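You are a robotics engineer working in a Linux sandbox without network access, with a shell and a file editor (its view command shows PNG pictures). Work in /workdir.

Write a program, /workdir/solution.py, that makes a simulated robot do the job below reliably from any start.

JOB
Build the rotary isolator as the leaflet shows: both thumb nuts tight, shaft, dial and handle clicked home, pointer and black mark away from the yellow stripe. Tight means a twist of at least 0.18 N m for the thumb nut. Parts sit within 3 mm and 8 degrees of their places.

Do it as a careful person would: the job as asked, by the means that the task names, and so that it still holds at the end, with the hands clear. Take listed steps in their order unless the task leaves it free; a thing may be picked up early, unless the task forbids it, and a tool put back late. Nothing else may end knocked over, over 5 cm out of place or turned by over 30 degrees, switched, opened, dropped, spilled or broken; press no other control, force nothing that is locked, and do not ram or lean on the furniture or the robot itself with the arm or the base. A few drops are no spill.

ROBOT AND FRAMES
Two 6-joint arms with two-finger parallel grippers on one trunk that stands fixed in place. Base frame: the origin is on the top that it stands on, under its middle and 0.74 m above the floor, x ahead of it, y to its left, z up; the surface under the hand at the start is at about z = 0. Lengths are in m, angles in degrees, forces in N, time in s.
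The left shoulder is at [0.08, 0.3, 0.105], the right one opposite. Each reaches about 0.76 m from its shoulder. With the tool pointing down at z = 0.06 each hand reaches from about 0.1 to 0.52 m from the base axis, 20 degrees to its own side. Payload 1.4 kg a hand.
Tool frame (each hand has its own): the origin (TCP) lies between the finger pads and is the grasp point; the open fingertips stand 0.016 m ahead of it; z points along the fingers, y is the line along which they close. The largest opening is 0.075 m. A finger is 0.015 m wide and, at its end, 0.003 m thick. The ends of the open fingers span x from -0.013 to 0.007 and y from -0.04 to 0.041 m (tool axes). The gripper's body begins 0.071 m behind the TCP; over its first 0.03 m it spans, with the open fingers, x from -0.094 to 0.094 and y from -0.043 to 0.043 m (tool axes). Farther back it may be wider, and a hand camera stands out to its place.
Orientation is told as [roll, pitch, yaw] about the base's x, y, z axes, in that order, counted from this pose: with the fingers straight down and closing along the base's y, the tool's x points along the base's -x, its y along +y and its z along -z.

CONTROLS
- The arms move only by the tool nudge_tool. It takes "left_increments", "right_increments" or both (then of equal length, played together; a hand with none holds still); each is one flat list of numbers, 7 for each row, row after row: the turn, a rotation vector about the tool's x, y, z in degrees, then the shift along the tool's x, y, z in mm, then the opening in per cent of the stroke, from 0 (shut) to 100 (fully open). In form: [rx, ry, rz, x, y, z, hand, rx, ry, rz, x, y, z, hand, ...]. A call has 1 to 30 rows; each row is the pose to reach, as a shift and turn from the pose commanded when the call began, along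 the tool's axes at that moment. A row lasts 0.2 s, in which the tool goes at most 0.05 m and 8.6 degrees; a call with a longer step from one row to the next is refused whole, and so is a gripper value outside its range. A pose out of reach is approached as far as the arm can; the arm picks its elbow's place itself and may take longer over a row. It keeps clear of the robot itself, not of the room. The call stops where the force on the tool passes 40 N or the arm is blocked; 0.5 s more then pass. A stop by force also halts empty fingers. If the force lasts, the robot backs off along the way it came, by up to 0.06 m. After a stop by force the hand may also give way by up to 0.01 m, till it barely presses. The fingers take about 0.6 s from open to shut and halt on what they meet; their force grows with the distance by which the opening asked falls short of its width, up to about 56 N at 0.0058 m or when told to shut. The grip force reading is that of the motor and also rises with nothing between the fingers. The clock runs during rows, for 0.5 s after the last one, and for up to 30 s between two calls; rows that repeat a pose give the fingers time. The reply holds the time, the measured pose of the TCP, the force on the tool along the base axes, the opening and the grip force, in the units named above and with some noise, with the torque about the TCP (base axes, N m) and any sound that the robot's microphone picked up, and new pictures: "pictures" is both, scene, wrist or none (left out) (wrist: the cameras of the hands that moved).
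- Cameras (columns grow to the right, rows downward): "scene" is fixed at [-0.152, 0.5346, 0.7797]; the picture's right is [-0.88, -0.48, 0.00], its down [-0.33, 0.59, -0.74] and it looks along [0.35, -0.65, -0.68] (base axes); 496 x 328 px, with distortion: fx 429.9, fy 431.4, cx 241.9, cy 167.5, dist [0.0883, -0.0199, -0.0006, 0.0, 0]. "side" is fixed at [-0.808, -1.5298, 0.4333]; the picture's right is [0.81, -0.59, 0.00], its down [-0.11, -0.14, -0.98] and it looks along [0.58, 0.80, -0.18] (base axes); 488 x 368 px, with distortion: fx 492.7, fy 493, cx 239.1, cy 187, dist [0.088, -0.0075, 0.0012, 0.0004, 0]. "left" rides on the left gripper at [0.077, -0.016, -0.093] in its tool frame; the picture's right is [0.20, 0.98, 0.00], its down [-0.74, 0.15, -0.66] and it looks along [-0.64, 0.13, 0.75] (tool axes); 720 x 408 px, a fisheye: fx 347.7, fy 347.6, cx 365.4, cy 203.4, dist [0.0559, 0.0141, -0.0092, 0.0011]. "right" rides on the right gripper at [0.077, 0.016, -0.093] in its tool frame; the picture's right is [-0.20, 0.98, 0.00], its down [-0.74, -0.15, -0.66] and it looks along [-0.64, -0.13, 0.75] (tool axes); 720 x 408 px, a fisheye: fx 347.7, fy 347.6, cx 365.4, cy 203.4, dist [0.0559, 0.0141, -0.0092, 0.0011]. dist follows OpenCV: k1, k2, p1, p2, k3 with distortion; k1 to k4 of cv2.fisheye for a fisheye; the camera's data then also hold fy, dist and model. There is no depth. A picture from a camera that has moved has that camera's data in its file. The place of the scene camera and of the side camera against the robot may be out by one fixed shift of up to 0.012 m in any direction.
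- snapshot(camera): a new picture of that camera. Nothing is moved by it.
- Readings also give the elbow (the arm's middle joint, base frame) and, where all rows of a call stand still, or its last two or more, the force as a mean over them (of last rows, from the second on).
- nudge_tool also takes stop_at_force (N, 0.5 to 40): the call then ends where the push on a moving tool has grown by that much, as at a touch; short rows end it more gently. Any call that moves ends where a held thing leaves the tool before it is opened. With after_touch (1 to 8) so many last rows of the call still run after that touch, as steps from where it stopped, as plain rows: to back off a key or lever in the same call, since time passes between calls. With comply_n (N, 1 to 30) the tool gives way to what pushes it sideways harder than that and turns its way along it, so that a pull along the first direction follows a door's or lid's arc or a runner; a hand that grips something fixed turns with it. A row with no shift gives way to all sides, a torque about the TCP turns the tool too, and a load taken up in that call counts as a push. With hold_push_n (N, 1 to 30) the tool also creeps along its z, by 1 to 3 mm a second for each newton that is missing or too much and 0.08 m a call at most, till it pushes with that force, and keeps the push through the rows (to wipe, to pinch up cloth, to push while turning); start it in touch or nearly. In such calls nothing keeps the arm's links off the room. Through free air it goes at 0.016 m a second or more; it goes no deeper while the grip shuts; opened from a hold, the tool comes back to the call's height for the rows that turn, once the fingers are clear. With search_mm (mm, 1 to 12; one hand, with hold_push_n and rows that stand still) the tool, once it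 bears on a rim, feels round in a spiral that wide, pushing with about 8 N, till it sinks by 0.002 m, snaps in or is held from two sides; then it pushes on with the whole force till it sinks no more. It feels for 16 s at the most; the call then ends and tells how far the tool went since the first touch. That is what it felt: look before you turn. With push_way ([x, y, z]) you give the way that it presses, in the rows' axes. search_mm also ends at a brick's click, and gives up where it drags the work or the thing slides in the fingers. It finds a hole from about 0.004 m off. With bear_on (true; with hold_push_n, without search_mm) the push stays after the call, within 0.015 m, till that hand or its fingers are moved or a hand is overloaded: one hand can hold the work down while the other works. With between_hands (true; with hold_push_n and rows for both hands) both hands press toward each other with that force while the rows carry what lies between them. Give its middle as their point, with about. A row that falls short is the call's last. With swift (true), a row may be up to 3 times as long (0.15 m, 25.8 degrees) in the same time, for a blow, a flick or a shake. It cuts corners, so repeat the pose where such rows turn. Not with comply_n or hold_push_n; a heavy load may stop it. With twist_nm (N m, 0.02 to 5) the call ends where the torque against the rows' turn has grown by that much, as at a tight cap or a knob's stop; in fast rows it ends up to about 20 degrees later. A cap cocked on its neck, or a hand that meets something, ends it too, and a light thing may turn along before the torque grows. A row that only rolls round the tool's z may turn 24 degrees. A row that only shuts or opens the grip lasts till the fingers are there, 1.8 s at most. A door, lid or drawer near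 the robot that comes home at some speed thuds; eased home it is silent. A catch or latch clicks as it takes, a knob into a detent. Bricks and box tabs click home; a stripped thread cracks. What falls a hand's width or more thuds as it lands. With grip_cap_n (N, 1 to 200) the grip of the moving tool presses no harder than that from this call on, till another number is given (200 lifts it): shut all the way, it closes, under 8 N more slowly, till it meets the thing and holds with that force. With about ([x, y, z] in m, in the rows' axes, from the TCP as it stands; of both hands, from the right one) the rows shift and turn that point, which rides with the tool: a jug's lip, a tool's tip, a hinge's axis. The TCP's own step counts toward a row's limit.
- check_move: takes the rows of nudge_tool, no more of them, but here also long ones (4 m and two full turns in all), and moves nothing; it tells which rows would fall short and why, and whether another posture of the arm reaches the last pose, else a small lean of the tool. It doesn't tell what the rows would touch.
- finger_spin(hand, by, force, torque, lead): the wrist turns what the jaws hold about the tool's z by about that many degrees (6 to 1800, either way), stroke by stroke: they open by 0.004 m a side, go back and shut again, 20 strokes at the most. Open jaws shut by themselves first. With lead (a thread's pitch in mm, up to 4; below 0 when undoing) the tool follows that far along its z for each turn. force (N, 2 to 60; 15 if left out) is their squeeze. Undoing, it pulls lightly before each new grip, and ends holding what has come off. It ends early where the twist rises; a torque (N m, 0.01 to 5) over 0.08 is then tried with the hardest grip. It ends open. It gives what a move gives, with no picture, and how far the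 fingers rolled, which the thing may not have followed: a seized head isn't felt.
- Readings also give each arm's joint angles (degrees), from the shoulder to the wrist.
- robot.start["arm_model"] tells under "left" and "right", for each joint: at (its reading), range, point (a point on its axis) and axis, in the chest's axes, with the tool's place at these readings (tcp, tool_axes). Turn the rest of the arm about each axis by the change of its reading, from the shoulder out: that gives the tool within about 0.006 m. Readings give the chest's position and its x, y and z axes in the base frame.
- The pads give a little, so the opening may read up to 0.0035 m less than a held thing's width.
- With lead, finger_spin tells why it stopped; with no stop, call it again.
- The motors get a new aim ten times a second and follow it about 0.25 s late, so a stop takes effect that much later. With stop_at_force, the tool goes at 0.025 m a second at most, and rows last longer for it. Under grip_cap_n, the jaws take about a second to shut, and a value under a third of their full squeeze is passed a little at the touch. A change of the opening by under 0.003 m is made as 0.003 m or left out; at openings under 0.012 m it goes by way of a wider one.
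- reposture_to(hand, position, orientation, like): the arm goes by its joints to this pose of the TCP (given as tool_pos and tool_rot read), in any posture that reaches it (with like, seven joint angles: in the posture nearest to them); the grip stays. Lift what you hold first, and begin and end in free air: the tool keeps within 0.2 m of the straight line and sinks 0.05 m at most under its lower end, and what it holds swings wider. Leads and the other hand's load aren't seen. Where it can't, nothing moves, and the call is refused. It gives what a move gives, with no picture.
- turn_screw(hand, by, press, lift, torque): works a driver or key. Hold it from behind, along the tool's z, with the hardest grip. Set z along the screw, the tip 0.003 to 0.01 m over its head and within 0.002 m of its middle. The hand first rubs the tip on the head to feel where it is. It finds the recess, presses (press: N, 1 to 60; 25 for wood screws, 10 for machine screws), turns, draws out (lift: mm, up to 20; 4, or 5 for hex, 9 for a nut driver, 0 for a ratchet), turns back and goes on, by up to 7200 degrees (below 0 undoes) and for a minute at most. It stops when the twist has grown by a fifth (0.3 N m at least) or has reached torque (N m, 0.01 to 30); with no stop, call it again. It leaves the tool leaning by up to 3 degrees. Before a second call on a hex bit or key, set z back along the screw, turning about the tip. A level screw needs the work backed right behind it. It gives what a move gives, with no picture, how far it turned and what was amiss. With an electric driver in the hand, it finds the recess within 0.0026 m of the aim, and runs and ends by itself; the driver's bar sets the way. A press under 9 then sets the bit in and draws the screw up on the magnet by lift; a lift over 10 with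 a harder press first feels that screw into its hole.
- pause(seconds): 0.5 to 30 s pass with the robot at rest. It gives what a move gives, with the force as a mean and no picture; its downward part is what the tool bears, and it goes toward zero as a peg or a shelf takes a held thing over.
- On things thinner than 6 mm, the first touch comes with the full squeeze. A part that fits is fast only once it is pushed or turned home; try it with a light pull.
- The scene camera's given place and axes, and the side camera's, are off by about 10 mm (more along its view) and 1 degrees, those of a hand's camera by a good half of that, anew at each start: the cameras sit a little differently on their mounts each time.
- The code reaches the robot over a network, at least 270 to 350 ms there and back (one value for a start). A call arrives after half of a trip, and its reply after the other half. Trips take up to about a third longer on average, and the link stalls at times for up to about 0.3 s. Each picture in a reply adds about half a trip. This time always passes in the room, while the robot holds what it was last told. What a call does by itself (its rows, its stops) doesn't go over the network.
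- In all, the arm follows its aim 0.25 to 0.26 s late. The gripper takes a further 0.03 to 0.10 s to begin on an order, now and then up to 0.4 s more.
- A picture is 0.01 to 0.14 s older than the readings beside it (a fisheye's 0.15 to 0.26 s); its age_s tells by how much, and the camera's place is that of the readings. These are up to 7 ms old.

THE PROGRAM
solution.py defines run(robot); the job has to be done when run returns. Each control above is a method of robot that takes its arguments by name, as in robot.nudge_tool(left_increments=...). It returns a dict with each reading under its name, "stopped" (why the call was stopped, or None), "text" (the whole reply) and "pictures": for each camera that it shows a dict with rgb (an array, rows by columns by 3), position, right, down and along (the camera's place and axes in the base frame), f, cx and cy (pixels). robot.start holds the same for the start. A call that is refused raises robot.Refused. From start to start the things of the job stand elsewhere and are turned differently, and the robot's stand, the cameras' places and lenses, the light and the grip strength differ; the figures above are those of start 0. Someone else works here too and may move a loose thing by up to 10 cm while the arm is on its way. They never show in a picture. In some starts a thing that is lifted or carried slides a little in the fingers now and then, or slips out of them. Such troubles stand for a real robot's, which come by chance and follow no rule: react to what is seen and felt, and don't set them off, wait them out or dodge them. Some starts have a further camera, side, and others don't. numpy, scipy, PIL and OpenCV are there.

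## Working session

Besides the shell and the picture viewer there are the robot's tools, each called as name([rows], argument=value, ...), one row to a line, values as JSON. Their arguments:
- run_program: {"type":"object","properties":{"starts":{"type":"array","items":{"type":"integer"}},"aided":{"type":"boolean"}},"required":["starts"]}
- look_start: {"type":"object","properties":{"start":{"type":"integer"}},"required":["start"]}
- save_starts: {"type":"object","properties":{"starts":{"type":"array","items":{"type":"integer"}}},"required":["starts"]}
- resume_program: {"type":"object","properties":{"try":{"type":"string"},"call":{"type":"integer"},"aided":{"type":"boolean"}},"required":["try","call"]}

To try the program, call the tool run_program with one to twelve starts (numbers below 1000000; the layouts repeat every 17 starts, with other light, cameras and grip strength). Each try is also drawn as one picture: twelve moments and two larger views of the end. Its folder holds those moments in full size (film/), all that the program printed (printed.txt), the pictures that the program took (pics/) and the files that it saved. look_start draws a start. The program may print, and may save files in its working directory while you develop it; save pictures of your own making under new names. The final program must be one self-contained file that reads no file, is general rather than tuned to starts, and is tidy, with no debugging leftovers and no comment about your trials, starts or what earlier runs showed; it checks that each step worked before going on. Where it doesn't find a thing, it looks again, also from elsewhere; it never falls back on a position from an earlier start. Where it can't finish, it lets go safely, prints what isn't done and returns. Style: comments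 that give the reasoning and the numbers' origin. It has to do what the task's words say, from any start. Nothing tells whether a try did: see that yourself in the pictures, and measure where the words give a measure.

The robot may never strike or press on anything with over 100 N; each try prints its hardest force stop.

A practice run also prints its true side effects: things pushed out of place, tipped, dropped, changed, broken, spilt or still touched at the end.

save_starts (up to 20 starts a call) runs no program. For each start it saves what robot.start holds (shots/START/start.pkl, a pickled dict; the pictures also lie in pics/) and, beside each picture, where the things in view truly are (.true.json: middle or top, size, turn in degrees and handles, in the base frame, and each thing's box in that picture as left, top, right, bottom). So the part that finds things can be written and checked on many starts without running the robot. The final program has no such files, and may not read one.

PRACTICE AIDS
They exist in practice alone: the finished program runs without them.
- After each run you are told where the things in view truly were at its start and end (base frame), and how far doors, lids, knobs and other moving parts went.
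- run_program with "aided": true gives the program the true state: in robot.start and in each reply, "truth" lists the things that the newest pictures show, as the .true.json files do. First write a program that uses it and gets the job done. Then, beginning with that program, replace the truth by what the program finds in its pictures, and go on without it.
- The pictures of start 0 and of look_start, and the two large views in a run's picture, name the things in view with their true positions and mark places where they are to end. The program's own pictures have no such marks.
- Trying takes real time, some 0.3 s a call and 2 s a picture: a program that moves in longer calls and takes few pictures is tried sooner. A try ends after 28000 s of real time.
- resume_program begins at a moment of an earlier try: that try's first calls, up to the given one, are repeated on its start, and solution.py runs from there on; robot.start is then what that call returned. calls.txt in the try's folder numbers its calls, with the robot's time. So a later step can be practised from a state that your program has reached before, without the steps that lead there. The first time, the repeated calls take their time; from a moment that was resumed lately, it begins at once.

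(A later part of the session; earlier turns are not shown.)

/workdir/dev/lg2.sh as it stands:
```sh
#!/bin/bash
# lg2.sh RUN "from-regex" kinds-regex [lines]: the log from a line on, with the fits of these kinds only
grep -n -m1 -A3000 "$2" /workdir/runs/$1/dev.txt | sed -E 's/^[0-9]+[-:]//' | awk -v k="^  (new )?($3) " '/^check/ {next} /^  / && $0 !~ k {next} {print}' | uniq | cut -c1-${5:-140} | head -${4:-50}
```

```bash
cd /workdir/dev; bash lg2.sh 043_start78 "^CHECKPOINT 4" "black deck" 400 | grep -vE "^settle" | cut -c1-160 | head -40;  bash lg2.sh 043_start86 "^CHECKPOINT e" "shaft" 400 | grep -vE "^settle" | cut -c1-160 | head -40
```

```text
CHECKPOINT 4 206
STEP  black deck 0
fetch  black deck ((-37, 0, 20, 0, 0, 0), np.float64(2.6))
PIC 58 call 208
  black deck     r m=0.75 e=0.62 b=0.86 k=0.91 n=349 r=149 5.33 0.86
PIC 59 call 211
  black deck     r m=0.55 e=0.58 b=0.75 k=0.20 n=343 r=134 4.42 0.88
  black deck     r m=0.55 e=0.58 b=0.75 k=0.20 n=343 r=134 0.44 0.88
TROUBLE  the black deck is no longer where it was seen
STEP  black deck 1
PIC 60 call 213
  new black deck r m=0.59 e=0.36 b=0.90 k=0.72 n=251 r=479 0.0 [100. 239.   0.]
  new black deck r m=0.37 e=0.29 b=0.69 k=0.11 n=297 r=294 0.0 [  85. -274.    0.]
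  new black deck r m=0.69 e=0.64 b=0.79 k=0.67 n=445 r=260 1.12 [ 112. -100.    0.]
  new black deck r m=0.40 e=0.32 b=0.69 k=0.19 n=125 r=327 0.0 [-26. -76.   0.]
fetch  black deck ((-37, 0, 20, 0, 0, 0), np.float64(2.6))
PIC 61 call 215
  black deck     r m=0.76 e=0.66 b=0.86 k=0.88 n=367 r=156 5.27 0.89
PIC 62 call 218
  black deck     r m=0.53 e=0.56 b=0.75 k=0.13 n=340 r=133 1.08 0.87
  black deck     r m=0.53 e=0.56 b=0.75 k=0.13 n=340 r=133 0.28 0.87
TROUBLE  the black deck is no longer where it was seen
STEP  black deck 2
PIC 63 call 220
  new black deck r m=0.52 e=0.22 b=0.90 k=0.72 n=154 r=492 0.0 [103. 272.   0.]
  new black deck r m=0.36 e=0.22 b=0.72 k=0.17 n=322 r=326 0.0 [  88. -262.    0.]
  new black deck r m=0.78 e=0.76 b=0.75 k=0.89 n=394 r=264 1.21 [115. -91.   0.]
  new black deck r m=0.49 e=0.22 b=0.83 k=0.66 n=226 r=445 0.0 [-95. -46.   0.]
  new black deck r m=0.44 e=0.45 b=0.44 k=0.40 n=342 r=484 0.0 [-77. 206.   0.]
fetch  black deck ((-37, 0, 20, 0, 0, 0), np.float64(2.6))
PIC 64 call 222
  black deck     r m=0.75 e=0.62 b=0.86 k=0.92 n=355 r=154 1.92 0.88
PIC 65 call 225
  black deck     r m=0.57 e=0.59 b=0.73 k=0.25 n=343 r=133 4.36 0.89
  black deck     r m=0.57 e=0.60 b=0.73 k=0.25 n=343 r=133 0.28 0.89
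TROUBLE  the black deck is no longer where it was seen
STEP  black deck 3
PIC 66 call 228
  new black deck r m=0.80 e=0.71 b=0.94 k=0.80 n=410 r=270 1.22 [118. -97.   0.]
  new black deck r m=0.44 e=0.27 b=0.92 k=0.16 n=119 r=297 0.0 [  88. -265.    0.]
CHECKPOINT e 56
STEP  shaft 0
fetch  shaft ((0.0, 90, 0, 0, 0, 0), np.float64(1.3))
PIC 25 call 62
  shaft          r m=0.80 e=0.71 b=0.98 k=0.78 n=228 r=235 4.96 1.0
PIC 26 call 66
  shaft          r m=0.80 e=0.70 b=0.97 k=0.78 n=228 r=222 4.94 1.0
shut  7.0 49.8
PIC 27 call 70
slides  [0.86 0.82 0.81 0.79 0.69 0.57]
  shaft          r m=0.80 e=0.71 b=0.96 k=0.77 n=111 r=160 1.36 0.49
held  [  -0.21    0.05   47.95 -126.98 -126.94    1.15]
CALL 72 230.8 stopped in row 12 (right hand): the held thing left the tool; the commanded pose is now the measured one
TROUBLE  the right arm was stopped: stopped in row 12 (right hand): the held thing left the tool; the commanded pose is now the measured one
STEP  shaft 1
PIC 28 call 74
  new shaft      r m=0.42 e=0.24 b=0.65 k=0.52 n=212 r=262 0.0 [ 250. -190.    0.]
  new shaft      r m=0.59 e=0.32 b=0.94 k=0.75 n=102 r=491 0.0 [ 544. -133.    0.]
  new shaft      r m=0.54 e=0.26 b=0.88 k=0.70 n=82 r=280 0.0 [  85. -385.    0.]
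  new shaft      r m=0.08 e=0.15 b=0.00 k=0.00 n=137 r=381 0.0 [ 442. -205.    0.]
  new shaft      r m=0.04 e=0.08 b=0.00 k=0.00 n=205 r=332 0.0 [ 361. -124.    0.]
PIC 29 call 76
PIC 30 call 78
  new shaft      r m=0.38 e=0.23 b=0.57 k=0.45 n=228 r=342 0.0 [ 235. -196.    0.]
  new shaft      r m=0.39 e=0.22 b=0.62 k=0.50 n=229 r=342 0.0 [ 202. -229.    0.]
PIC 31 call 81
  new shaft      r m=0.63 e=0.44 b=0.89 k=0.72 n=205 r=436 0.0 [358.  11.   0.]
  new shaft      r m=0.61 e=0.36 b=0.93 k=0.74 n=183 r=490 0.0 [ 586. -166.    0.]
  new shaft      r m=0.64 e=0.44 b=0.92 k=0.74 n=197 r=434 0.0 [430. -49.   0.]
  new shaft      r m=0.56 e=0.27 b=0.93 k=0.74 n=155 r=451 0.0 [478. -85.   0.]
  new shaft      r m=0.54 e=0.24 b=0.92 k=0.73 n=202 r=452 0.0 [ 514. -112.    0.]
  new shaft      r m=0.55 e=0.25 b=0.92 k=0.74 n=199 r=470 0.0 [ 538. -130.    0.]
PIC 32 call 83
  new shaft      r m=0.42 e=0.30 b=0.58 k=0.47 n=185 r=423 0.0 [ 244. -208.    0.]
  new shaft      r m=0.42 e=0.31 b=0.58 k=0.47 n=189 r=423 0.0 [ 217. -223.    0.]
  new shaft      r m=0.33 e=0.24 b=0.46 k=0.36 n=166 r=440 0.0 [ 199. -235.    0.]
  new shaft      r m=0.53 e=0.17 b=0.98 k=0.78 n=177 r=462 0.0 [127. 431.   0.]
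PIC 33 call 85
  new shaft      r m=0.60 e=0.34 b=0.93 k=0.74 n=189 r=506 0.0 [439. -52.   0.]
  new shaft      r m=0.59 e=0.33 b=0.93 k=0.75 n=196 r=513 0.0 [ 520. -115.    0.]
```

```bash
cd /workdir; ls dev/src dev/src_039; wc -l dev/src/*.py; cat dev/cfg.json; ls
```

```text
dev/src:
a_maths.py
b_shapes.py
c_arm.py
d_picture.py
e_world.py
f_moves.py
g_hands.py
h_job.py
i_nuts.py
j_run.py

dev/src_039:
a_maths.py
b_shapes.py
c_arm.py
d_picture.py
e_world.py
f_moves.py
g_hands.py
h_job.py
i_nuts.py
j_run.py
   100 dev/src/a_maths.py
   240 dev/src/b_shapes.py
   205 dev/src/c_arm.py
   235 dev/src/d_picture.py
   466 dev/src/e_world.py
   361 dev/src/f_moves.py
   357 dev/src/g_hands.py
   264 dev/src/h_job.py
   113 dev/src/i_nuts.py
    70 dev/src/j_run.py
  2411 total
{}
dev
pics
runs
shots
solution.py
start0
v
```

```bash
cd /workdir; cat dev/src/h_job.py
```

```text
# --------------------------------------------------------------------------- the job

# Heights on the base, as close pictures of the built-in parts give them.
SHAFT_FOOT, STACK_FOOT, PLATE_TOP, DIAL_FOOT, SHAFT_TOP = 9.5, 15.0, 69.0, 69.5, 104.0
SNAP_PARTS = ("shaft", "dial", "handle")
PITCH, THREAD_START = 1.0, 7.0                  # an M6 nut slides on till it is 7 mm over the plate


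class Step:
    """One part to fit: its seat on the base, and the heights of its foot, falling, at which it
    meets something that it has to pass over or go into."""

    def __init__(self, kind, x, y, z, entries):
        self.kind, self.seat, self.entries = kind, shift(x, y, z), [e - z for e in entries]
        self.thing = None                       # the part, once it is built in
        self.failed = []                        # headings of the grips with which it did not go in


def leaflet_steps():
    steps = [Step("shaft", 0, 0, SHAFT_FOOT, [BLOCK_TOP])]
    for level, colour in enumerate(("brown", "black", "grey")):
        z = STACK_FOOT + level * DECK_HEIGHT
        steps += [Step(f"{colour} deck", 0, 0, z, [SHAFT_TOP, STUD_TOP]),
                  Step("cam", 0, 0, z + DECK_FLOOR, [SHAFT_TOP]),
                  Step("bridge", 0, SLOT_Y - 0.5, z + DECK_FLOOR, [])]
    return steps + [Step("end plate", 0, 0, STACK_FOOT + 3 * DECK_HEIGHT, [SHAFT_TOP, STUD_TOP]),
                    *[Step("nut", x, 0, PLATE_TOP + THREAD_START, [STUD_TOP]) for x in (-STUD_X, STUD_X)],
                    Step("dial", 0, 0, DIAL_FOOT, [SHAFT_TOP]),
                    Step("handle", 0, 0, DIAL_FOOT + 24, [SHAFT_TOP])]


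class Builder(Handler):
    """Fetches the parts and fits them onto the base."""

    def __init__(self, robot):
        super().__init__(robot)
        self.steps = leaflet_steps()

    def rise_over(self, step):
        """Height over its seat from which a part comes straight down."""
        top = STUD_TOP if step.kind in ("shaft", "bridge", "nut") else SHAFT_TOP
        return top + 12 - step.seat[2, 3]

    def fitting_costs(self, step, tools, widths, needed):
        """Cost of fitting the part with the tool at each of these poses in its frame, and the
        seat for each: the cheapest of the turns at which the part is the same.  A part that snaps
        needs room to be pressed; a bridge drops the last bit if the fingers stand on its rim."""
        above = 1.5 if step.kind == "bridge" else -2.0 * (step.kind in SNAP_PARTS)
        period = PERIOD.get(step.kind, 2 * np.pi)
        seats = step.seat @ pose(np.outer(np.arange(0, 2 * np.pi - 0.01, period), UP))
        goals = (self.base.world @ shift(z=above) @ seats[:, None] @ tools).reshape(-1, 4, 4)
        openings = np.tile(np.asarray(widths) + LET_GO, len(seats))
        costs = self.descents(self.fitter, goals, self.rise_over(step), openings, needed, self.unbuilt(step.kind), upright=True)
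        costs = costs.reshape(len(seats), -1)
        return costs.min(0), seats[costs.argmin(0)]

    @property
    def fitter(self):
        return min(self.arms, key=lambda arm: norm(arm.shoulder - self.base.middle))

    def wanted_grips(self, step):
        """The grips with which the part can be fitted, with their costs."""
        choice = GRIPS[step.kind]
        for needed in (0.8, -0.7):
            costs = self.fitting_costs(step, np.array([g.tool for g in choice]), [g.width for g in choice], needed)[0]
            if np.isfinite(costs).any():
                return {g: c + 2 * step.failed.count(g.key[1]) for g, c in zip(choice, costs) if c < np.inf}
        raise Trouble(f"the hand can't bring the {step.kind} to its place")

    def unbuilt(self, kind):
        return [t for t in self.found() if t.kind == kind and all(t is not step.thing for step in self.steps)]

    def loose_part(self, kind):
        """A part of this kind that is not built in yet; it is searched for if need be.  One in a
        hand or lying wrongly on the base comes first."""
        if not self.unbuilt(kind):
            self.look_for(lambda: self.unbuilt(kind), next(t.last for t in self.missing() if t.kind == kind))
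        if not self.unbuilt(kind):
            raise Trouble(f"the {kind} is nowhere to be seen")
        return min(self.unbuilt(kind), key=lambda t: (t.parent is None, norm(t.middle - self.base.middle)))

    def take_stock(self):
        """Look for loose things that are no longer where they were: they may now be in the way."""
        self.drop_doubtful()
        for thing in self.missing():
            if thing.pose is None and not thing.sought:
                thing.sought = True
                self.look_for(lambda: thing.pose is not None, thing.last)
        if self.base.pose is None:
            raise Trouble("the base is nowhere to be seen")

    def fetch(self, step):
        """Get the part into the fitting hand in such a way that it can be fitted; returns the seat.
        After three tries with one hold, the part is set down and taken anew."""
        arm = self.fitter
        for _ in range(6):
            thing, wanted = self.loose_part(step.kind), self.wanted_grips(step)
            if thing.parent is arm:
                cost, seat = self.fitting_costs(step, invert(thing.pose)[None], [arm.width + 1.5], -0.7)
                arm.tries += 1
                if cost[0] < np.inf and thing.misses < 3 and arm.tries <= 3:
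                    return seat[0]
                step.failed += [arm.grip.key[1]] * (arm.tries > 1)
            elif thing.parent is None and not thing.roll and len(thing.tried) < 3:
                best = self.best_grips(arm, thing, list(wanted), list(wanted.values()))
                self.log("fetch", None, None, step.kind, *[(g.key, round(c, 1)) for c, g in best])
                if best:
                    self.pick(arm, thing, best[0][1])
                    continue
            self.move_over(thing, arm, wanted)
        raise Trouble(f"no fit grip on the {step.kind} was got")

    def over(self, arm, seat, height):
        """Pose of the tool with its part this high over the seat."""
        return self.base.world @ shift(z=height) @ seat @ invert(arm.held.pose)

    def offset(self, thing, seat):
        """How far a part is from its seat, as a twist."""
        return untwist(invert(self.base.world @ seat) @ thing.world)

    def sees_base(self, arm, picture):
        return any(t.parent is self.base for t in self.fits) or self.refind(arm, picture, self.base, (4, 4, 0), (0, 0, 4))

    def find_base(self, arm, picture):
        if not self.sees_base(arm, picture):
            raise Trouble("the base can't be made out")

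    def bring_over(self, arm, step, seat):
        """Carry the part over its seat, making sure of it and of the base.  A wide part hides
        the base, so that is first looked at from beside, best on the camera's side of the hand."""
        rise, side = self.rise_over(step), np.sign(arm.mount[1, 3])
        for aside in (-55, 80, -90) if "deck" in step.kind or step.kind == "end plate" else (0, -45, 45):
            goal = self.over(arm, seat, rise) @ shift(y=aside * side)
            q, reached = arm.approach(goal)
            if reached and self.gap(arm, q[None])[0] > 3:
                picture = self.travel(arm, goal)
                self.check_load(arm)
                if self.sees_base(arm, picture):
                    return self.slide(arm, self.over(arm, seat, rise), step=15.0, still=1)
        raise Trouble("the base can't be made out")

    def close_in(self, arm, seat, height):
        """Come down to this height over the seat and look.  The last corrections are made on the
        way down, so that the joints that carry the descent keep to one side of their friction.
        A bridge has only 2.5 mm to pass the cam, so it comes down farther out."""
        thing = arm.held
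        foot = place(thing.pose, thing.shape.corners[thing.shape.corners[:, 2] == 0])
        wide = shift(y=-2.5 * (thing.kind == "bridge")) @ seat
        self.slide(arm, self.over(arm, wide, height + 7), step=8.0, still=1)
        self.settle(arm, self.over(arm, wide, height + 5), foot, 1.0, tries=1)
        self.look(arm)
        self.check_load(arm)
        for above in (3.5, 2, 1, 0.3, 0):
            off = self.settle(arm, self.over(arm, wide if above > 3 else seat, height + above), foot, 0.5, tries=1)
            if off < 0.6 and above < 3 or arm.bears:
                break

    def feel_in(self, arm, force=4.0, reach=3.0):
        """Let the robot feel round for the way in; it then pushes on as far as the part goes."""
        lower = arm.chain(arm.solve(shift(z=-10) @ arm.tool, arm.q)[0])[0]
        way = (invert(arm.read) @ lower)[:3, 3]
        arm.play(arm.q[None], still=1, hold_push_n=force, search_mm=reach, push_way=(way / norm(way)).round(4).tolist())
        self.log("feel", None, None, arm.force, arm.reply["text"])

    def look_again(self, arm):
        """Measure where the part has got to; its push may have moved the loose base."""
        self.belief.loosen(self.base, "pose", np.diag(spreads((1, 1, 0), (0, 0, 1)) ** 2))
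        self.look(arm)
        self.check_load(arm, seen=False)

    def lower(self, arm, step, seat):
        """Thread the part over or into what it meets, down to its seat."""
        def height():
            self.log("at", None, None, self.offset(arm.held, seat) * [1, 1, 1, 57.3, 57.3, 57.3])
            # What the links have given under a load since the last picture isn't in the readings.
            return self.offset(arm.held, seat)[2] + GIVE * max(arm.force[2] - arm.force_looked[2], 0)

        for entry in step.entries:
            if height() > entry + 1:
                self.close_in(arm, seat, entry + 1.5)
                self.sink(arm, self.over(arm, seat, max(entry - 4.5, -0.5)), 1.3)
            if height() > entry - 2.2:
                self.feel_in(arm)
                self.look_again(arm)
            if height() > entry - 1.7:
                raise Trouble(f"the {step.kind} does not go on")
        if height() > 7:
            self.sink(arm, self.over(arm, seat, 4), 3.0)
        self.sink(arm, self.over(arm, seat, 0), 1.3)
        if height() > (4 if step.kind == "nut" else 9):
            raise Trouble(f"the {step.kind} sticks on its way down")

    def touch_down(self, arm, aim):
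        """Lower a bridge at this aim till it bears; returns how high on the base it then seems."""
        self.close_in(arm, aim, RIM + 1.5)
        self.sink(arm, self.over(arm, aim, -4), 1.3)
        self.look_again(arm)
        self.log("slot", None, None, untwist(invert(self.base.world) @ arm.held.world)[:3], arm.read[2, 3], arm.force)
        return (invert(self.base.world) @ arm.held.world)[2, 3]

    def slot_in(self, arm, seat):
        """Put a bridge into its slot, whose rim is too low for that search.  The camera can't tell
        to 3 mm how far away so small a part is, so the bridge is first stood on the outer rim.
        That shows the error along the line of sight, and from what height the bridge has to drop;
        it may drop only part of the way, as the fingertips come to stand on the rim."""
        rim = self.touch_down(arm, shift(y=-4.5) @ seat)
        sight = (invert(self.base.world) @ arm.tool @ arm.mount - seat)[:3, 3]
        aim = pose(at=(rim - seat[2, 3] - RIM) * sight / sight[2] * [0.7, 0.7, 1]) @ seat
        self.log("aim", None, None, (aim - seat)[:3, 3])
        for x, y in ((0, 0), (0, 0.9), (0, -0.9), (0.8, 0), (-0.8, 0), (0, 1.8), (0, -1.8)):
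            if self.touch_down(arm, shift(x, y) @ aim) < rim - 1.2:
                return
        raise Trouble("the bridge does not go into its slot")

    def press_home(self, arm):
        """Press harder and harder till the part snaps in; the arm gives about 1 mm for 3 N."""
        start = arm.tool
        for depth in (4, 7, 9, 11, 13, 15):
            ran = arm.play(arm.solve(shift(z=-depth) @ start, arm.q)[0][None], still=1, pressing=True)
            self.log("press", None, None, depth, arm.tool[:3, 3] - start[:3, 3], arm.force, arm.reply["text"])
            if "snap" in arm.heard or not ran or arm.force[2] > 32:
                break
        arm.play(arm.q[None], still=1)
        if "snap" not in arm.heard:
            raise Trouble(f"the {arm.held.kind} does not click home")

    def fit(self, arm, step, seat):
        thing = arm.held
        self.bring_over(arm, step, seat)
        arm.heard = ""
        if step.kind == "bridge":
            self.slot_in(arm, seat)
        else:
            self.lower(arm, step, seat)
        if step.kind in SNAP_PARTS:
            self.press_home(arm)
        clear = self.over(arm, seat, self.rise_over(step))
        step.thing = thing
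        self.let_go(arm, 22 * UP, self.base, seat, (0.6, 0.6, 1.0), (1, 1, 2))
        self.slide(arm, clear, step=12.0)

    def inspect(self, arm, step):
        """See that a part has stayed in its seat.  One that has not counts as loose again."""
        thing, picture, traces = step.thing, self.look(arm), []
        for _ in range(3):
            if picture is None or self.refind(arm, picture, thing, 3, 8):
                break
            fit, telling = self.measure(arm, picture, thing)
            traces += [fit.grade] * telling if fit else []
            picture, _ = self.view(arm, thing.middle[None], np.ones(1), farthest=300)
        if thing.kind == "bridge" and picture is not None:
            self.allow_for_roll(arm, picture, thing)
        off = self.offset(thing, thing.left_at)
        self.log("fitted", None, None, thing in self.fits, off * [1, 1, 1, 57.3, 57.3, 57.3], traces)
        if thing.kind == "nut":                 # it may have turned and gone on down
            off[2:] = max(off[2], 0), 0, 0, 0
        if thing not in self.fits and traces and max(traces) < 0.36:
            self.lose(thing)
        elif not thing.roll and (thing not in self.fits or norm(off[:3]) < 2.8 and norm(off[3:]) < 7 * DEG):
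            return
        step.thing = None
        raise Trouble(f"the {thing.kind} is not in its seat")
```

```bash
cd /workdir; diff dev/src_039/h_job.py dev/src/h_job.py; cat dev/src/g_hands.py
```

```text
17c17
<         self.thing, self.rests = None, None
---
>         self.thing = None                       # the part, once it is built in
55,56c55,56
<         loose = [t for t in self.found() if t.kind == step.kind and t.parent is None]
<         costs = self.descents(self.fitter, goals, self.rise_over(step), openings, needed, loose, upright=True).reshape(len(seats), -1)
---
>         costs = self.descents(self.fitter, goals, self.rise_over(step), openings, needed, self.unbuilt(step.kind), upright=True)
>         costs = costs.reshape(len(seats), -1)
71a72,74
>     def unbuilt(self, kind):
>         return [t for t in self.found() if t.kind == kind and all(t is not step.thing for step in self.steps)]
> 
73,79c76,80
<         """A part of this kind that is not built in yet; it is searched for if need be."""
<         def candidates():
<             return [t for t in self.found() if t.kind == kind and t.parent is not self.base]
< 
<         if not candidates():
<             self.look_for(candidates, next(t.last for t in self.missing() if t.kind == kind))
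<         if not candidates():
---
>         """A part of this kind that is not built in yet; it is searched for if need be.  One in a
>         hand or lying wrongly on the base comes first."""
>         if not self.unbuilt(kind):
>             self.look_for(lambda: self.unbuilt(kind), next(t.last for t in self.missing() if t.kind == kind))
>         if not self.unbuilt(kind):
81c82
<         return min(candidates(), key=lambda t: (t.parent is None, norm(t.middle - self.base.middle)))
---
>         return min(self.unbuilt(kind), key=lambda t: (t.parent is None, norm(t.middle - self.base.middle)))
100c101
<                 cost, seat = self.fitting_costs(step, invert(thing.pose)[None], [arm.width + 1.5], -1.5)
---
>                 cost, seat = self.fitting_costs(step, invert(thing.pose)[None], [arm.width + 1.5], -0.7)
105c106
<             elif thing.parent is None and len(thing.tried) < 3:
---
>             elif thing.parent is None and not thing.roll and len(thing.tried) < 3:
193a195,202
>     def touch_down(self, arm, aim):
>         """Lower a bridge at this aim till it bears; returns how high on the base it then seems."""
>         self.close_in(arm, aim, RIM + 1.5)
>         self.sink(arm, self.over(arm, aim, -4), 1.3)
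>         self.look_again(arm)
>         self.log("slot", None, None, untwist(invert(self.base.world) @ arm.held.world)[:3], arm.read[2, 3], arm.force)
>         return (invert(self.base.world) @ arm.held.world)[2, 3]
> 
195,206c204,213
<         """Put a bridge into its slot, whose 3 mm rim is too low for that search.  A picture tells
<         whether it has passed the rim, on which the fingertips may then stand; if not, places
<         round about are tried."""
<         for x, y in ((0, 0), (0, 0.8), (0, -0.8), (0.8, 0), (-0.8, 0), (0, 0)):
<             aim = shift(x, y) @ seat
<             self.close_in(arm, aim, 4.5)
<             self.sink(arm, self.over(arm, aim, -0.7), 1.3)
<             self.look_again(arm)
<             off = self.offset(arm.held, seat)
<             self.log("slot", None, None, off * [1, 1, 1, 57.3, 57.3, 57.3])
<             tips = off[2] + place(invert(arm.held.pose), PAD_POINTS)[:, 2].min()
<             if off[2] < 1.3 or (off[2] < 2.1 or tips < 4.2) and norm(off[:2]) < 1:
---
>         """Put a bridge into its slot, whose rim is too low for that search.  The camera can't tell
>         to 3 mm how far away so small a part is, so the bridge is first stood on the outer rim.
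>         That shows the error along the line of sight, and from what height the bridge has to drop;
>         it may drop only part of the way, as the fingertips come to stand on the rim."""
>         rim = self.touch_down(arm, shift(y=-4.5) @ seat)
>         sight = (invert(self.base.world) @ arm.tool @ arm.mount - seat)[:3, 3]
>         aim = pose(at=(rim - seat[2, 3] - RIM) * sight / sight[2] * [0.7, 0.7, 1]) @ seat
>         self.log("aim", None, None, (aim - seat)[:3, 3])
>         for x, y in ((0, 0), (0, 0.9), (0, -0.9), (0.8, 0), (-0.8, 0), (0, 1.8), (0, -1.8)):
>             if self.touch_down(arm, shift(x, y) @ aim) < rim - 1.2:
233c240
<         step.thing, step.rests = thing, seat
---
>         step.thing = thing
246c253,255
<         off = self.offset(thing, step.rests)
---
>         if thing.kind == "bridge" and picture is not None:
>             self.allow_for_roll(arm, picture, thing)
>         off = self.offset(thing, thing.left_at)
252,254c261
<         elif thing in self.fits and (norm(off[:3]) > 2.8 or norm(off[3:]) > 7 * DEG):
<             self.put(thing, None, thing.world, 1.5, 3)
<         else:
---
>         elif not thing.roll and (thing not in self.fits or norm(off[:3]) < 2.8 and norm(off[3:]) < 7 * DEG):


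# --------------------------------------------------------------------------- picking and placing

PAD_POINTS = np.array([(x, 0, z) for x in np.linspace(-7, 6.5, 10) for z in np.linspace(-8, TIP_Z + 0.5, 25)])
SPARE = 16.0                                    # how much wider than a part the fingers come down
LET_GO = 4.5                                    # and how much wider they leave it


class Grip:
    """A way to hold a part: `held` is the tool's pose in the part's frame.  The camera's side of
    the hand faces `heading`, and the hand leans to that side by `lean`.  The pads cover the part
    from height `low` to `high`, with the middle of what they cover at `x`.  The hand comes to
    the pose `tool`; if that is `askew`, `aside` or `rolled`, the closing fingers set the part right.
    A part is set down from this grip as it `lands` against its upright pose."""

    def __init__(self, x, heading, lean, width, low, high, cost, askew=0, aside=0, rolled=0):
        turned = pose((np.pi, 0, 0)) @ pose((0, -lean * DEG, 0))
        pad = place(turned, PAD_POINTS)
        lift = low - pad[:, 2].min()
        middle = pad[pad[:, 2] + lift < high, 0].mean()
        self.held = shift(x, yaw=heading * DEG) @ shift(-middle, 0, lift) @ turned
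        self.tool = (shift(x, 0, low, (heading + askew) * DEG) @ pose((rolled * DEG, 0, 0))
                     @ shift(-middle, aside, lift - low) @ turned)
        self.width, self.low, self.rough = width, low, bool(askew or aside or rolled)
        self.opening, self.lands = min(width + SPARE, STROKE), pose()
        self.cost = cost + abs(lean) / 25 + abs(askew) / 20 + abs(aside) / 4 + abs(rolled) / 8
        self.key = (x, heading, lean, askew, aside, rolled)

    def narrow(self, shape):
        """Take the least opening that passes the part by 3.2 mm, with the lower fingertip at least
        2 mm over the table.  Returns whether there is one that leaves enough of the part to hold."""
        for self.opening in np.arange(STROKE, self.width + 6, -8.0)[::-1]:
            lift = max(2 - place(self.tool, hand_points(self.opening))[:, 2].min(), 0)
            tool = shift(z=lift) @ self.tool
            if hand_distance(place(invert(tool), shape.hull_points), self.opening).min() > 3.2:
                self.tool = tool
                return lift < 3
        return False


def grips(headings, width, low, high, x=0.0, cost=0.0, leans=(0, 10, 20, 30, 45, -10, -20, -30), ways=((),)):
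    return [Grip(x, heading, lean, width, low, high, cost, *way) for heading, lean, way in itertools.product(headings, leans, ways)]


# A deck is taken by an end block, since its floor is thin, and best with its length toward the
# camera.  The fingertips stay 3.5 mm or more over whatever the part rests on.  The steep leans
# are for parts that lie very near a shoulder or very far from it.
DECK_GRIPS = [g for s in (1, -1) for g in grips([90 + 90 * s], 56, 5, 16, 37 * s)
              + grips([90 - 90 * s], 56, 5, 16, 37 * s, cost=3)]
GRIPS = {
    "shaft": grips((0, 90, 180, 270), 7.6, 32, 94, leans=(0, 10, 20, 30, -10, -20)),
    "brown deck": DECK_GRIPS, "black deck": DECK_GRIPS, "grey deck": DECK_GRIPS,
    "end plate": grips((0, 180), 56, 3.5, 13) + [g for x in (-15, 15) for g in grips((0, 180), 56, 3.5, 13, x, 1.5)],
    "cam": grips((90, 270), 19, 3.5, 11) + grips((0, 180), 26, 3.5, 11, cost=0.5),
    "bridge": grips((90, 270), 36, 4.1, 9) + grips((90, 270), 36, 4.1, 9, leans=(25, 35, 40)) + grips((0, 180), 9, 4.1, 9),
    "nut": grips(range(0, 360, 30), 25.2, 3.8, 13, leans=(0, 15, 30, 45, -15, -30)),
    "dial": grips((0, 90, 180, 270), 56, 15.5, 24),
    "handle": grips((90, 270), 12, 15, 29) + grips((45, 90, 135, 225, 270, 315), 38, 3.5, 12, cost=2)
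    + grips((0, 180), 38, 3.5, 12, cost=1),
}


@functools.cache
def rough_grips(kind):
    """Further grips that do for bringing a part out of a corner."""
    def ways(headings, width, low, high, xs=(0,), askew=(0,), aside=(0,), rolled=(0,)):
        more = list(itertools.product(askew, aside, rolled))
        return [g for x in xs for g in grips(headings, width, low, high, x, 2, (-35, -25, -12, 0, 25, 42), more)]

    if kind == "shaft":
        found = ways((0, 90, 180, 270), 7.6, 32, 94, askew=(-30, -15, 15, 30))
    elif kind == "cam":
        found = [g for h in range(0, 360, 20) for g in ways([h], norm(np.array([26 * np.cos(h * DEG), 19 * np.sin(h * DEG)])),
                                                            3.5, 11, aside=(-14, 0, 14))]
    elif kind == "bridge":
        found = (ways((0, 180), 9, 3.3, 9, (-13, 0, 13), range(-60, 61, 15), rolled=(-15, 0, 15))
                 + ways((90, 270), 36, 3.6, 9))
    elif kind == "nut":
        found = ways(range(0, 360, 30), 25.2, 3.8, 13, aside=(-14, 0, 14))
    elif kind == "handle":
        found = (ways(range(0, 360, 20), 38, 3.5, 12, aside=(-11, 0, 11))
                 + ways((90, 270), 12, 15, 29, askew=range(-45, 46, 15), rolled=(-15, 0, 15)))
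    elif kind == "dial":
        found = ways((0, 90, 180, 270), 56, 14, 24, (-15, 0, 15), (-15, 0, 15))
    else:
        # The higher grips keep the fingertips over the base's plate, should a part lie beside it.
        found = (ways((0, 180), 56, 3.5, 5, (-39, 39), (-15, 0, 15)) + ways((0, 180), 56, 9.2, 13, (-15, 0, 15)) if kind == "end plate"
                 else [g for low in (5, 9.5) for g in ways((0, 180), 56, low, 16, (-39, 39), (-15, 0, 15))])
    return [g for g in found if g.narrow(SHAPES[kind])]


def righting_grips(bridge):
    """Grips on the ends of a bridge that has rolled over or lies wrongly in its slot.  It is set
    down with at most 28 degrees of its roll left, from which it falls upright; or else as it is."""
    found = []
    for left, cost in ((np.clip(bridge.roll, -28 * DEG, 28 * DEG), 0), (bridge.roll, 6)):
        for grip in (copy.copy(g) for g in GRIPS["bridge"] if g.width > BRIDGE_SIDE):
            grip.tool = grip.held = invert(rolled(bridge.roll)) @ grip.tool
            grip.lands, grip.cost = rolled(left), grip.cost + cost
            grip.opening = grip.width + 7 if bridge.parent else grip.opening
            found.append(grip)
    return found


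class Handler(Mover):
    """Takes parts from the table and sets them down."""

    def descents(self, arm, tools, rise, opening, needed, ignore=(), load=None, upright=False):
        """Cost of coming from `rise` away onto each of the tool poses, along the fingers or else
        `upright`, with at least the `needed` gap to the things; infinite where that can't be done."""
        cost = np.zeros(len(tools))
        rise, opening = np.broadcast_arrays(rise, opening, cost)[:2]
        if len(tools) > LOT:
            return in_lots(lambda i: self.descents(arm, tools[i], rise[i], opening[i], needed, ignore, load, upright),
                           np.arange(len(tools)))
        q, back = arm.solve(tools)[0], rise[:, None] * (UP if upright else -tools[:, :3, 2])
        for share in (0, 1, 0.15, 0.4, 0.7):
            for width in np.unique(opening[np.isfinite(cost)]):
                i = np.flatnonzero(np.isfinite(cost) & (opening == width))
                at = pose(at=share * back[i]) @ tools[i]
                there, reached = arm.solve(at, q[i])
                # Leave the joints some play, for a closer look will shift the pose a little.
                play = np.minimum(there - arm.low, arm.high - there).min(1) / DEG
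                cost[i[~reached | (play < 1)]] = np.inf
                keep = np.isfinite(cost[i])
                if keep.any():
                    i, at, there, play = i[keep], at[keep], there[keep], play[keep]
                    room = self.room_gap(arm, there, width, load, parked=True)
                    near = self.things_gap(at, width, ignore, load) - needed
                    floor = place(at, BODY_POINTS)[..., 2].min(1) - 8
                    worst = np.minimum(np.minimum(room, near), floor)
                    cost[i] += np.where(worst < 0, np.inf, 0.6 / (1 + np.abs(worst) / 2) + 0.6 / play
                                        + 1 / (1 + (room / 6) ** 2))
        return cost

    @staticmethod
    def rise_for(thing, grip):
        return thing.shape.top - grip.low + 22

    def grip_costs(self, arm, thing, places, choice, loaded=False):
        """Cost of each grip (columns) on the thing if it stood at each of the places (rows)."""
        tools = (places[:, None] @ np.array([g.lands @ g.held if loaded else g.tool for g in choice])).reshape(-1, 4, 4)
        rise, opening, own = np.tile([(self.rise_for(thing, g), g.opening, g.cost) for g in choice], (len(places), 1)).T
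        needed = 0.0 if thing.parent is self.base else 3.0
        return (self.descents(arm, tools, rise, opening, needed, [thing]) + own).reshape(len(places), -1)

    def best_grips(self, arm, thing, choice, added=0.0, count=1):
        """The cheapest grips on a thing where it lies, each with its cost.  A grip that has
        failed on this thing costs more, and so do those from the same side."""
        costs = self.grip_costs(arm, thing, thing.world[None], choice)[0] + added
        costs += [sum(1.5 + 2 * (key == g.key) for side, key in thing.tried if (side, key[1]) == (arm.side, g.key[1]))
                  for g in choice]
        return [(costs[i], choice[i]) for i in np.argsort(costs)[:count] if costs[i] < np.inf]

    def travel(self, arm, goal, **options):
        """Go by a free route to a pose of the tool, and take a picture there."""
        self.rest(self.other(arm))
        q, reached = arm.approach(goal)
        corners = (self.route(arm, q, search=200) or self.route(arm, q, 7.0, 200)) if reached else None
        if corners is None:
            raise NoWay(f"the {arm.side} arm finds no free way")
        return self.follow_route(arm, corners, look=True, **options)

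    def slide(self, arm, goal, step=8.0, **options):
        """Go straight to a pose of the tool, by `step` a row."""
        path = arm.line(goal, step)
        if path is None:
            raise Trouble(f"the {arm.side} arm is at the end of its reach")
        return self.step(arm, path, **options)

    def settle(self, arm, goal, points, within, tries=4):
        """Work off what friction leaves of a move, till these points of the tool's frame are
        sideways within so many millimetres of where they are at the goal."""
        for attempt in range(tries + 1):
            off = norm((place(arm.tool, points) - place(goal, points)) * [1, 1, 0.4]).max()
            self.log("settle", None, None, off, untwist(invert(goal) @ arm.tool) * [1, 1, 1, 57, 57, 57])
            if off < within or attempt == tries or arm.bears:
                return off
            self.step(arm, arm.between(arm.q, arm.eased(arm.solve(goal, arm.q)[0]), pace=0.2), still=1)

    def lose(self, thing):
        """Note that a thing is not where it was thought to be."""
        for arm in self.arms:
            if arm.held is thing:
                arm.held = None
        thing.last, thing.parent, thing.pose, thing.tried = thing.world[:3, 3], None, None, []

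    def confirm(self, arm, picture, thing):
        """Make sure of a loose thing in a picture from just above it."""
        self.refind(arm, picture, thing, (6, 6, 0), (0, 0, 10))
        if thing.kind == "bridge" and self.allow_for_roll(arm, picture, thing):
            raise Trouble("the bridge does not lie as it should")
        if thing not in self.fits:
            self.lose(thing)
            raise Trouble(f"the {thing.kind} is no longer where it was seen")

    def hover(self, arm, thing, grip):
        """Bring the open fingers over a part and make sure of it, and of the way down to it."""
        if arm.opening > grip.opening + 3:
            self.step(arm, arm.q[None], still=2, opening=grip.opening)
        for _ in range(3):
            aimed = thing.world
            above = aimed @ grip.tool @ shift(z=-self.rise_for(thing, grip))
            self.confirm(arm, self.travel(arm, above, opening=grip.opening), thing)
            if self.grip_costs(arm, thing, thing.world[None], [grip])[0, 0] == np.inf:
                break
            change = untwist(invert(aimed) @ thing.world)
            if norm(change[:3]) < 8 and norm(change[3:]) < 8 * DEG:
                if self.allowed(arm, [arm.q, arm.solve(thing.world @ grip.tool, arm.q)[0]]):
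                    return
                break
        raise Trouble(f"the {thing.kind} can't be taken from this side")

    def pick(self, arm, thing, grip):
        """Take a part from the table, coming and going along the fingers."""
        rise = self.rise_for(thing, grip)
        tips = np.array([[0, s * grip.width / 2, TIP_Z] for s in (1, -1)])

        def goal(back=0.0):
            return thing.world @ grip.tool @ shift(z=-back)

        thing.tried.append((arm.side, grip.key))
        self.hover(arm, thing, grip)
        # Half way down the picture is sharper, and the fingers still stand over the part.
        self.slide(arm, goal(rise - 16), still=1)
        self.settle(arm, goal(rise - 16), tips, 1.5, tries=1)
        self.confirm(arm, self.look(arm), thing)
        self.slide(arm, goal(1.0), step=6.0, still=1)
        if self.settle(arm, goal(), tips, 0.7, tries=3) > 2.5:
            raise Trouble(f"the fingers don't get down round the {thing.kind}")
        self.step(arm, arm.q[None], still=5, opening=0.0)
        self.log("shut", None, None, arm.opening, arm.reply[f"{arm.side}_grip_force"])
        if not grip.width - 4.5 < arm.opening < grip.width + 2.5:
            self.step(arm, arm.q[None], still=4, opening=grip.opening)
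            self.slide(arm, goal(rise))
            self.belief.loosen(thing, "pose", np.diag(spreads((4, 4, 0), (0, 0, 8)) ** 2))
            raise Trouble(f"the fingers did not close on the {thing.kind} as they should")
        # The closing fingers centre the part and turn it square to them.
        off, thing.taken_from = untwist(invert(arm.tool) @ thing.world @ grip.tool), thing.world
        self.put(thing, arm, twist(off * [1, 0, 1, 0, 1, 0]) @ invert(grip.held), (0.7, 0.4, 0.7), (0.7, 1.0, 1.5))
        if grip.rough:
            self.belief.loosen(thing, "pose", np.diag(spreads((3, 3, 1.5), (4, 4, 12)) ** 2))
        arm.held, arm.width, arm.grip, arm.tries, thing.grade = thing, arm.opening, grip, 0, 1.0
        self.slide(arm, arm.tool @ shift(z=-max(rise - 10, 26)), look=True)
        self.check_load(arm)

    def check_load(self, arm, seen=True):
        """Make sure that a part is still in the fingers, and that the last picture showed it."""
        thing = arm.held
        if arm.opening < arm.width - 3:
            self.lose(thing)
            raise Trouble(f"the {thing.kind} slipped out of the fingers")
        self.log("held", None, None, untwist(thing.pose) * [1, 1, 1, 57.3, 57.3, 57.3])
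        if seen and thing not in self.fits:
            raise Trouble(f"the {thing.kind} can't be made out in the fingers")

    def let_go(self, arm, away, parent, at, mm, degrees):
        """Open a little, note where the part stays, and go straight away; returns a picture."""
        thing, arm.held = arm.held, None
        self.put(thing, parent, at, mm, degrees)
        thing.left_at = at
        self.step(arm, arm.q[None], still=3, opening=arm.width + 1.5 + LET_GO)
        return self.slide(arm, pose(at=away) @ arm.tool, look=True)

    def sink(self, arm, goal, step):
        """Lower a part straight to a pose of the tool, or till it bears on something.  Friction
        may leave the arm short with no force on it, and it is then aimed lower; it may also feign
        a touch, so the arm goes on after a stop, and with a higher limit if it got nowhere."""
        path, lower, limit = arm.line(goal, step), 0.0, 14
        if path is None:
            raise Trouble(f"the {arm.side} arm is at the end of its reach")
        while path is not None:
            before = arm.tool[2, 3]
            ran = arm.play(path, still=1, pressing=True, stop_at_force=limit)
            self.log("sink", None, None, arm.tool[:3, 3] - goal[:3, 3], arm.force, str(arm.reply["stopped"])[:20])
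            self.check_load(arm, seen=False)
            lower += 1.5 * ran
            limit += 5 * (not ran and before - arm.tool[2, 3] < 2)
            if arm.bears or arm.tool[2, 3] < goal[2, 3] + 1 or lower > 5 or limit > 25:
                return
            path = arm.solve(shift(z=-lower) @ goal, arm.q)[0][None] if ran else arm.line(goal, step)

    def set_down(self, arm, at):
        """Stand the held part on the table; by touch from higher up, if it can't be made out.
        If no way leads to the place, it goes back where it was taken."""
        thing = arm.held

        def goal(back):
            return at @ invert(thing.pose) @ shift(z=-back)

        try:
            self.travel(arm, goal(45 if thing.misses else 24))
            thing.tried = []
        except NoWay:
            at = thing.taken_from
            self.travel(arm, goal(24))
        self.check_load(arm, seen=False)
        if not thing.misses:
            self.slide(arm, goal(5), step=5.0, still=1)
            self.settle(arm, goal(5), place(thing.pose, thing.shape.corners), 1.5, tries=2)
        self.sink(arm, goal(-1), 1.5)
        stands, away = shift(*thing.world[:2, 3], yaw=yaw_of(thing.world)), -(thing.shape.top + 20) * arm.tool[:3, 2]
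        self.confirm(arm, self.let_go(arm, away, None, stands, (2, 2, 0.15), (0.1, 0.1, 3)), thing)

    def free_places(self, thing, count=500):
        """Poses on the bare table before the robot, with room for the fingers round the thing."""
        cells = CHART[self.table]
        reach = np.min([norm(cells - a.shoulder) for a in self.arms], axis=0)
        cells = cells[(reach < 480) & (reach > 170) & (norm(cells) > 160) & (cells[:, 0] > 90)]
        places = pose(np.outer(self.random.uniform(-np.pi, np.pi, count), UP), self.random.choice(cells, count))
        corners = place(places, thing.shape.ring)
        room = np.minimum(FIXTURES.distance(corners + UP).min(1),
                          -(corners[..., :2] @ self.fences[:, :2].T + self.fences[:, 2]).max((1, 2)))
        if self.leaflet is not None:
            room = np.minimum(room, LEAFLET.distance(place(invert(self.leaflet), corners + UP)).min(1))
        for other in self.found():
            if other is not thing:
                room = np.minimum(room, self.part_gap(invert(other.world) @ places, thing.shape, other.shape))
        return places[room > 22]

    def move_over(self, thing, taker, wanted):
        """Bring a part to a place where the taker gets it by one of the `wanted` grips (with
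        their costs), or failing that nearer to the base."""
        places = self.free_places(thing)
        after = 50 + norm(places[:, :3, 3] - self.base.world[:3, 3]) / 10
        after = np.minimum(after, (self.grip_costs(taker, thing, places, list(wanted)) + list(wanted.values())).min(1))
        after += norm(places[:, :3, 3] - thing.world[:3, 3]) / 400
        places, after = places[np.argsort(after)], np.sort(after)

        def ways_to_take(choice, count):
            return [(cost, arm, g) for arm in self.arms for cost, g in self.best_grips(arm, thing, choice, count=count)]

        if isinstance(thing.parent, Arm):
            low = place(invert(thing.pose), PAD_POINTS)[:, 2].min()
            grip = Grip(0, 0, 0, thing.parent.width + 1.5, low, low + 99, 0)
            grip.held, grip.lands = invert(thing.pose), thing.parent.grip.lands
            options = [(0.0, thing.parent, grip)]
        elif thing.kind == "bridge" and (thing.roll or thing.parent):
            options = ways_to_take(righting_grips(thing), 40)
        else:
            options = ways_to_take(GRIPS[thing.kind], 5)
            if min((o[0] for o in options), default=np.inf) > 6:
                options += ways_to_take(rough_grips(thing.kind), 5)
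        best = (np.inf,)
        for cost, arm, grip in sorted(options, key=lambda o: o[0]):
            if len(places) and cost + after[0] < best[0]:
                total = cost + after + self.grip_costs(arm, thing, places, [grip], loaded=True)[:, 0]
                if total.min() < best[0]:
                    best = total.min(), arm, grip, places[total.argmin()]
        if best[0] == np.inf:
            raise Trouble(f"no hand can get at the {thing.kind}")
        _, arm, grip, at = best
        self.log("move", None, None, thing.kind, arm.side, grip.key, best[0], at[:2, 3], yaw_of(at) / DEG)
        if arm.held is not thing:
            self.pick(arm, thing, grip)
        self.set_down(arm, at @ grip.lands)
```

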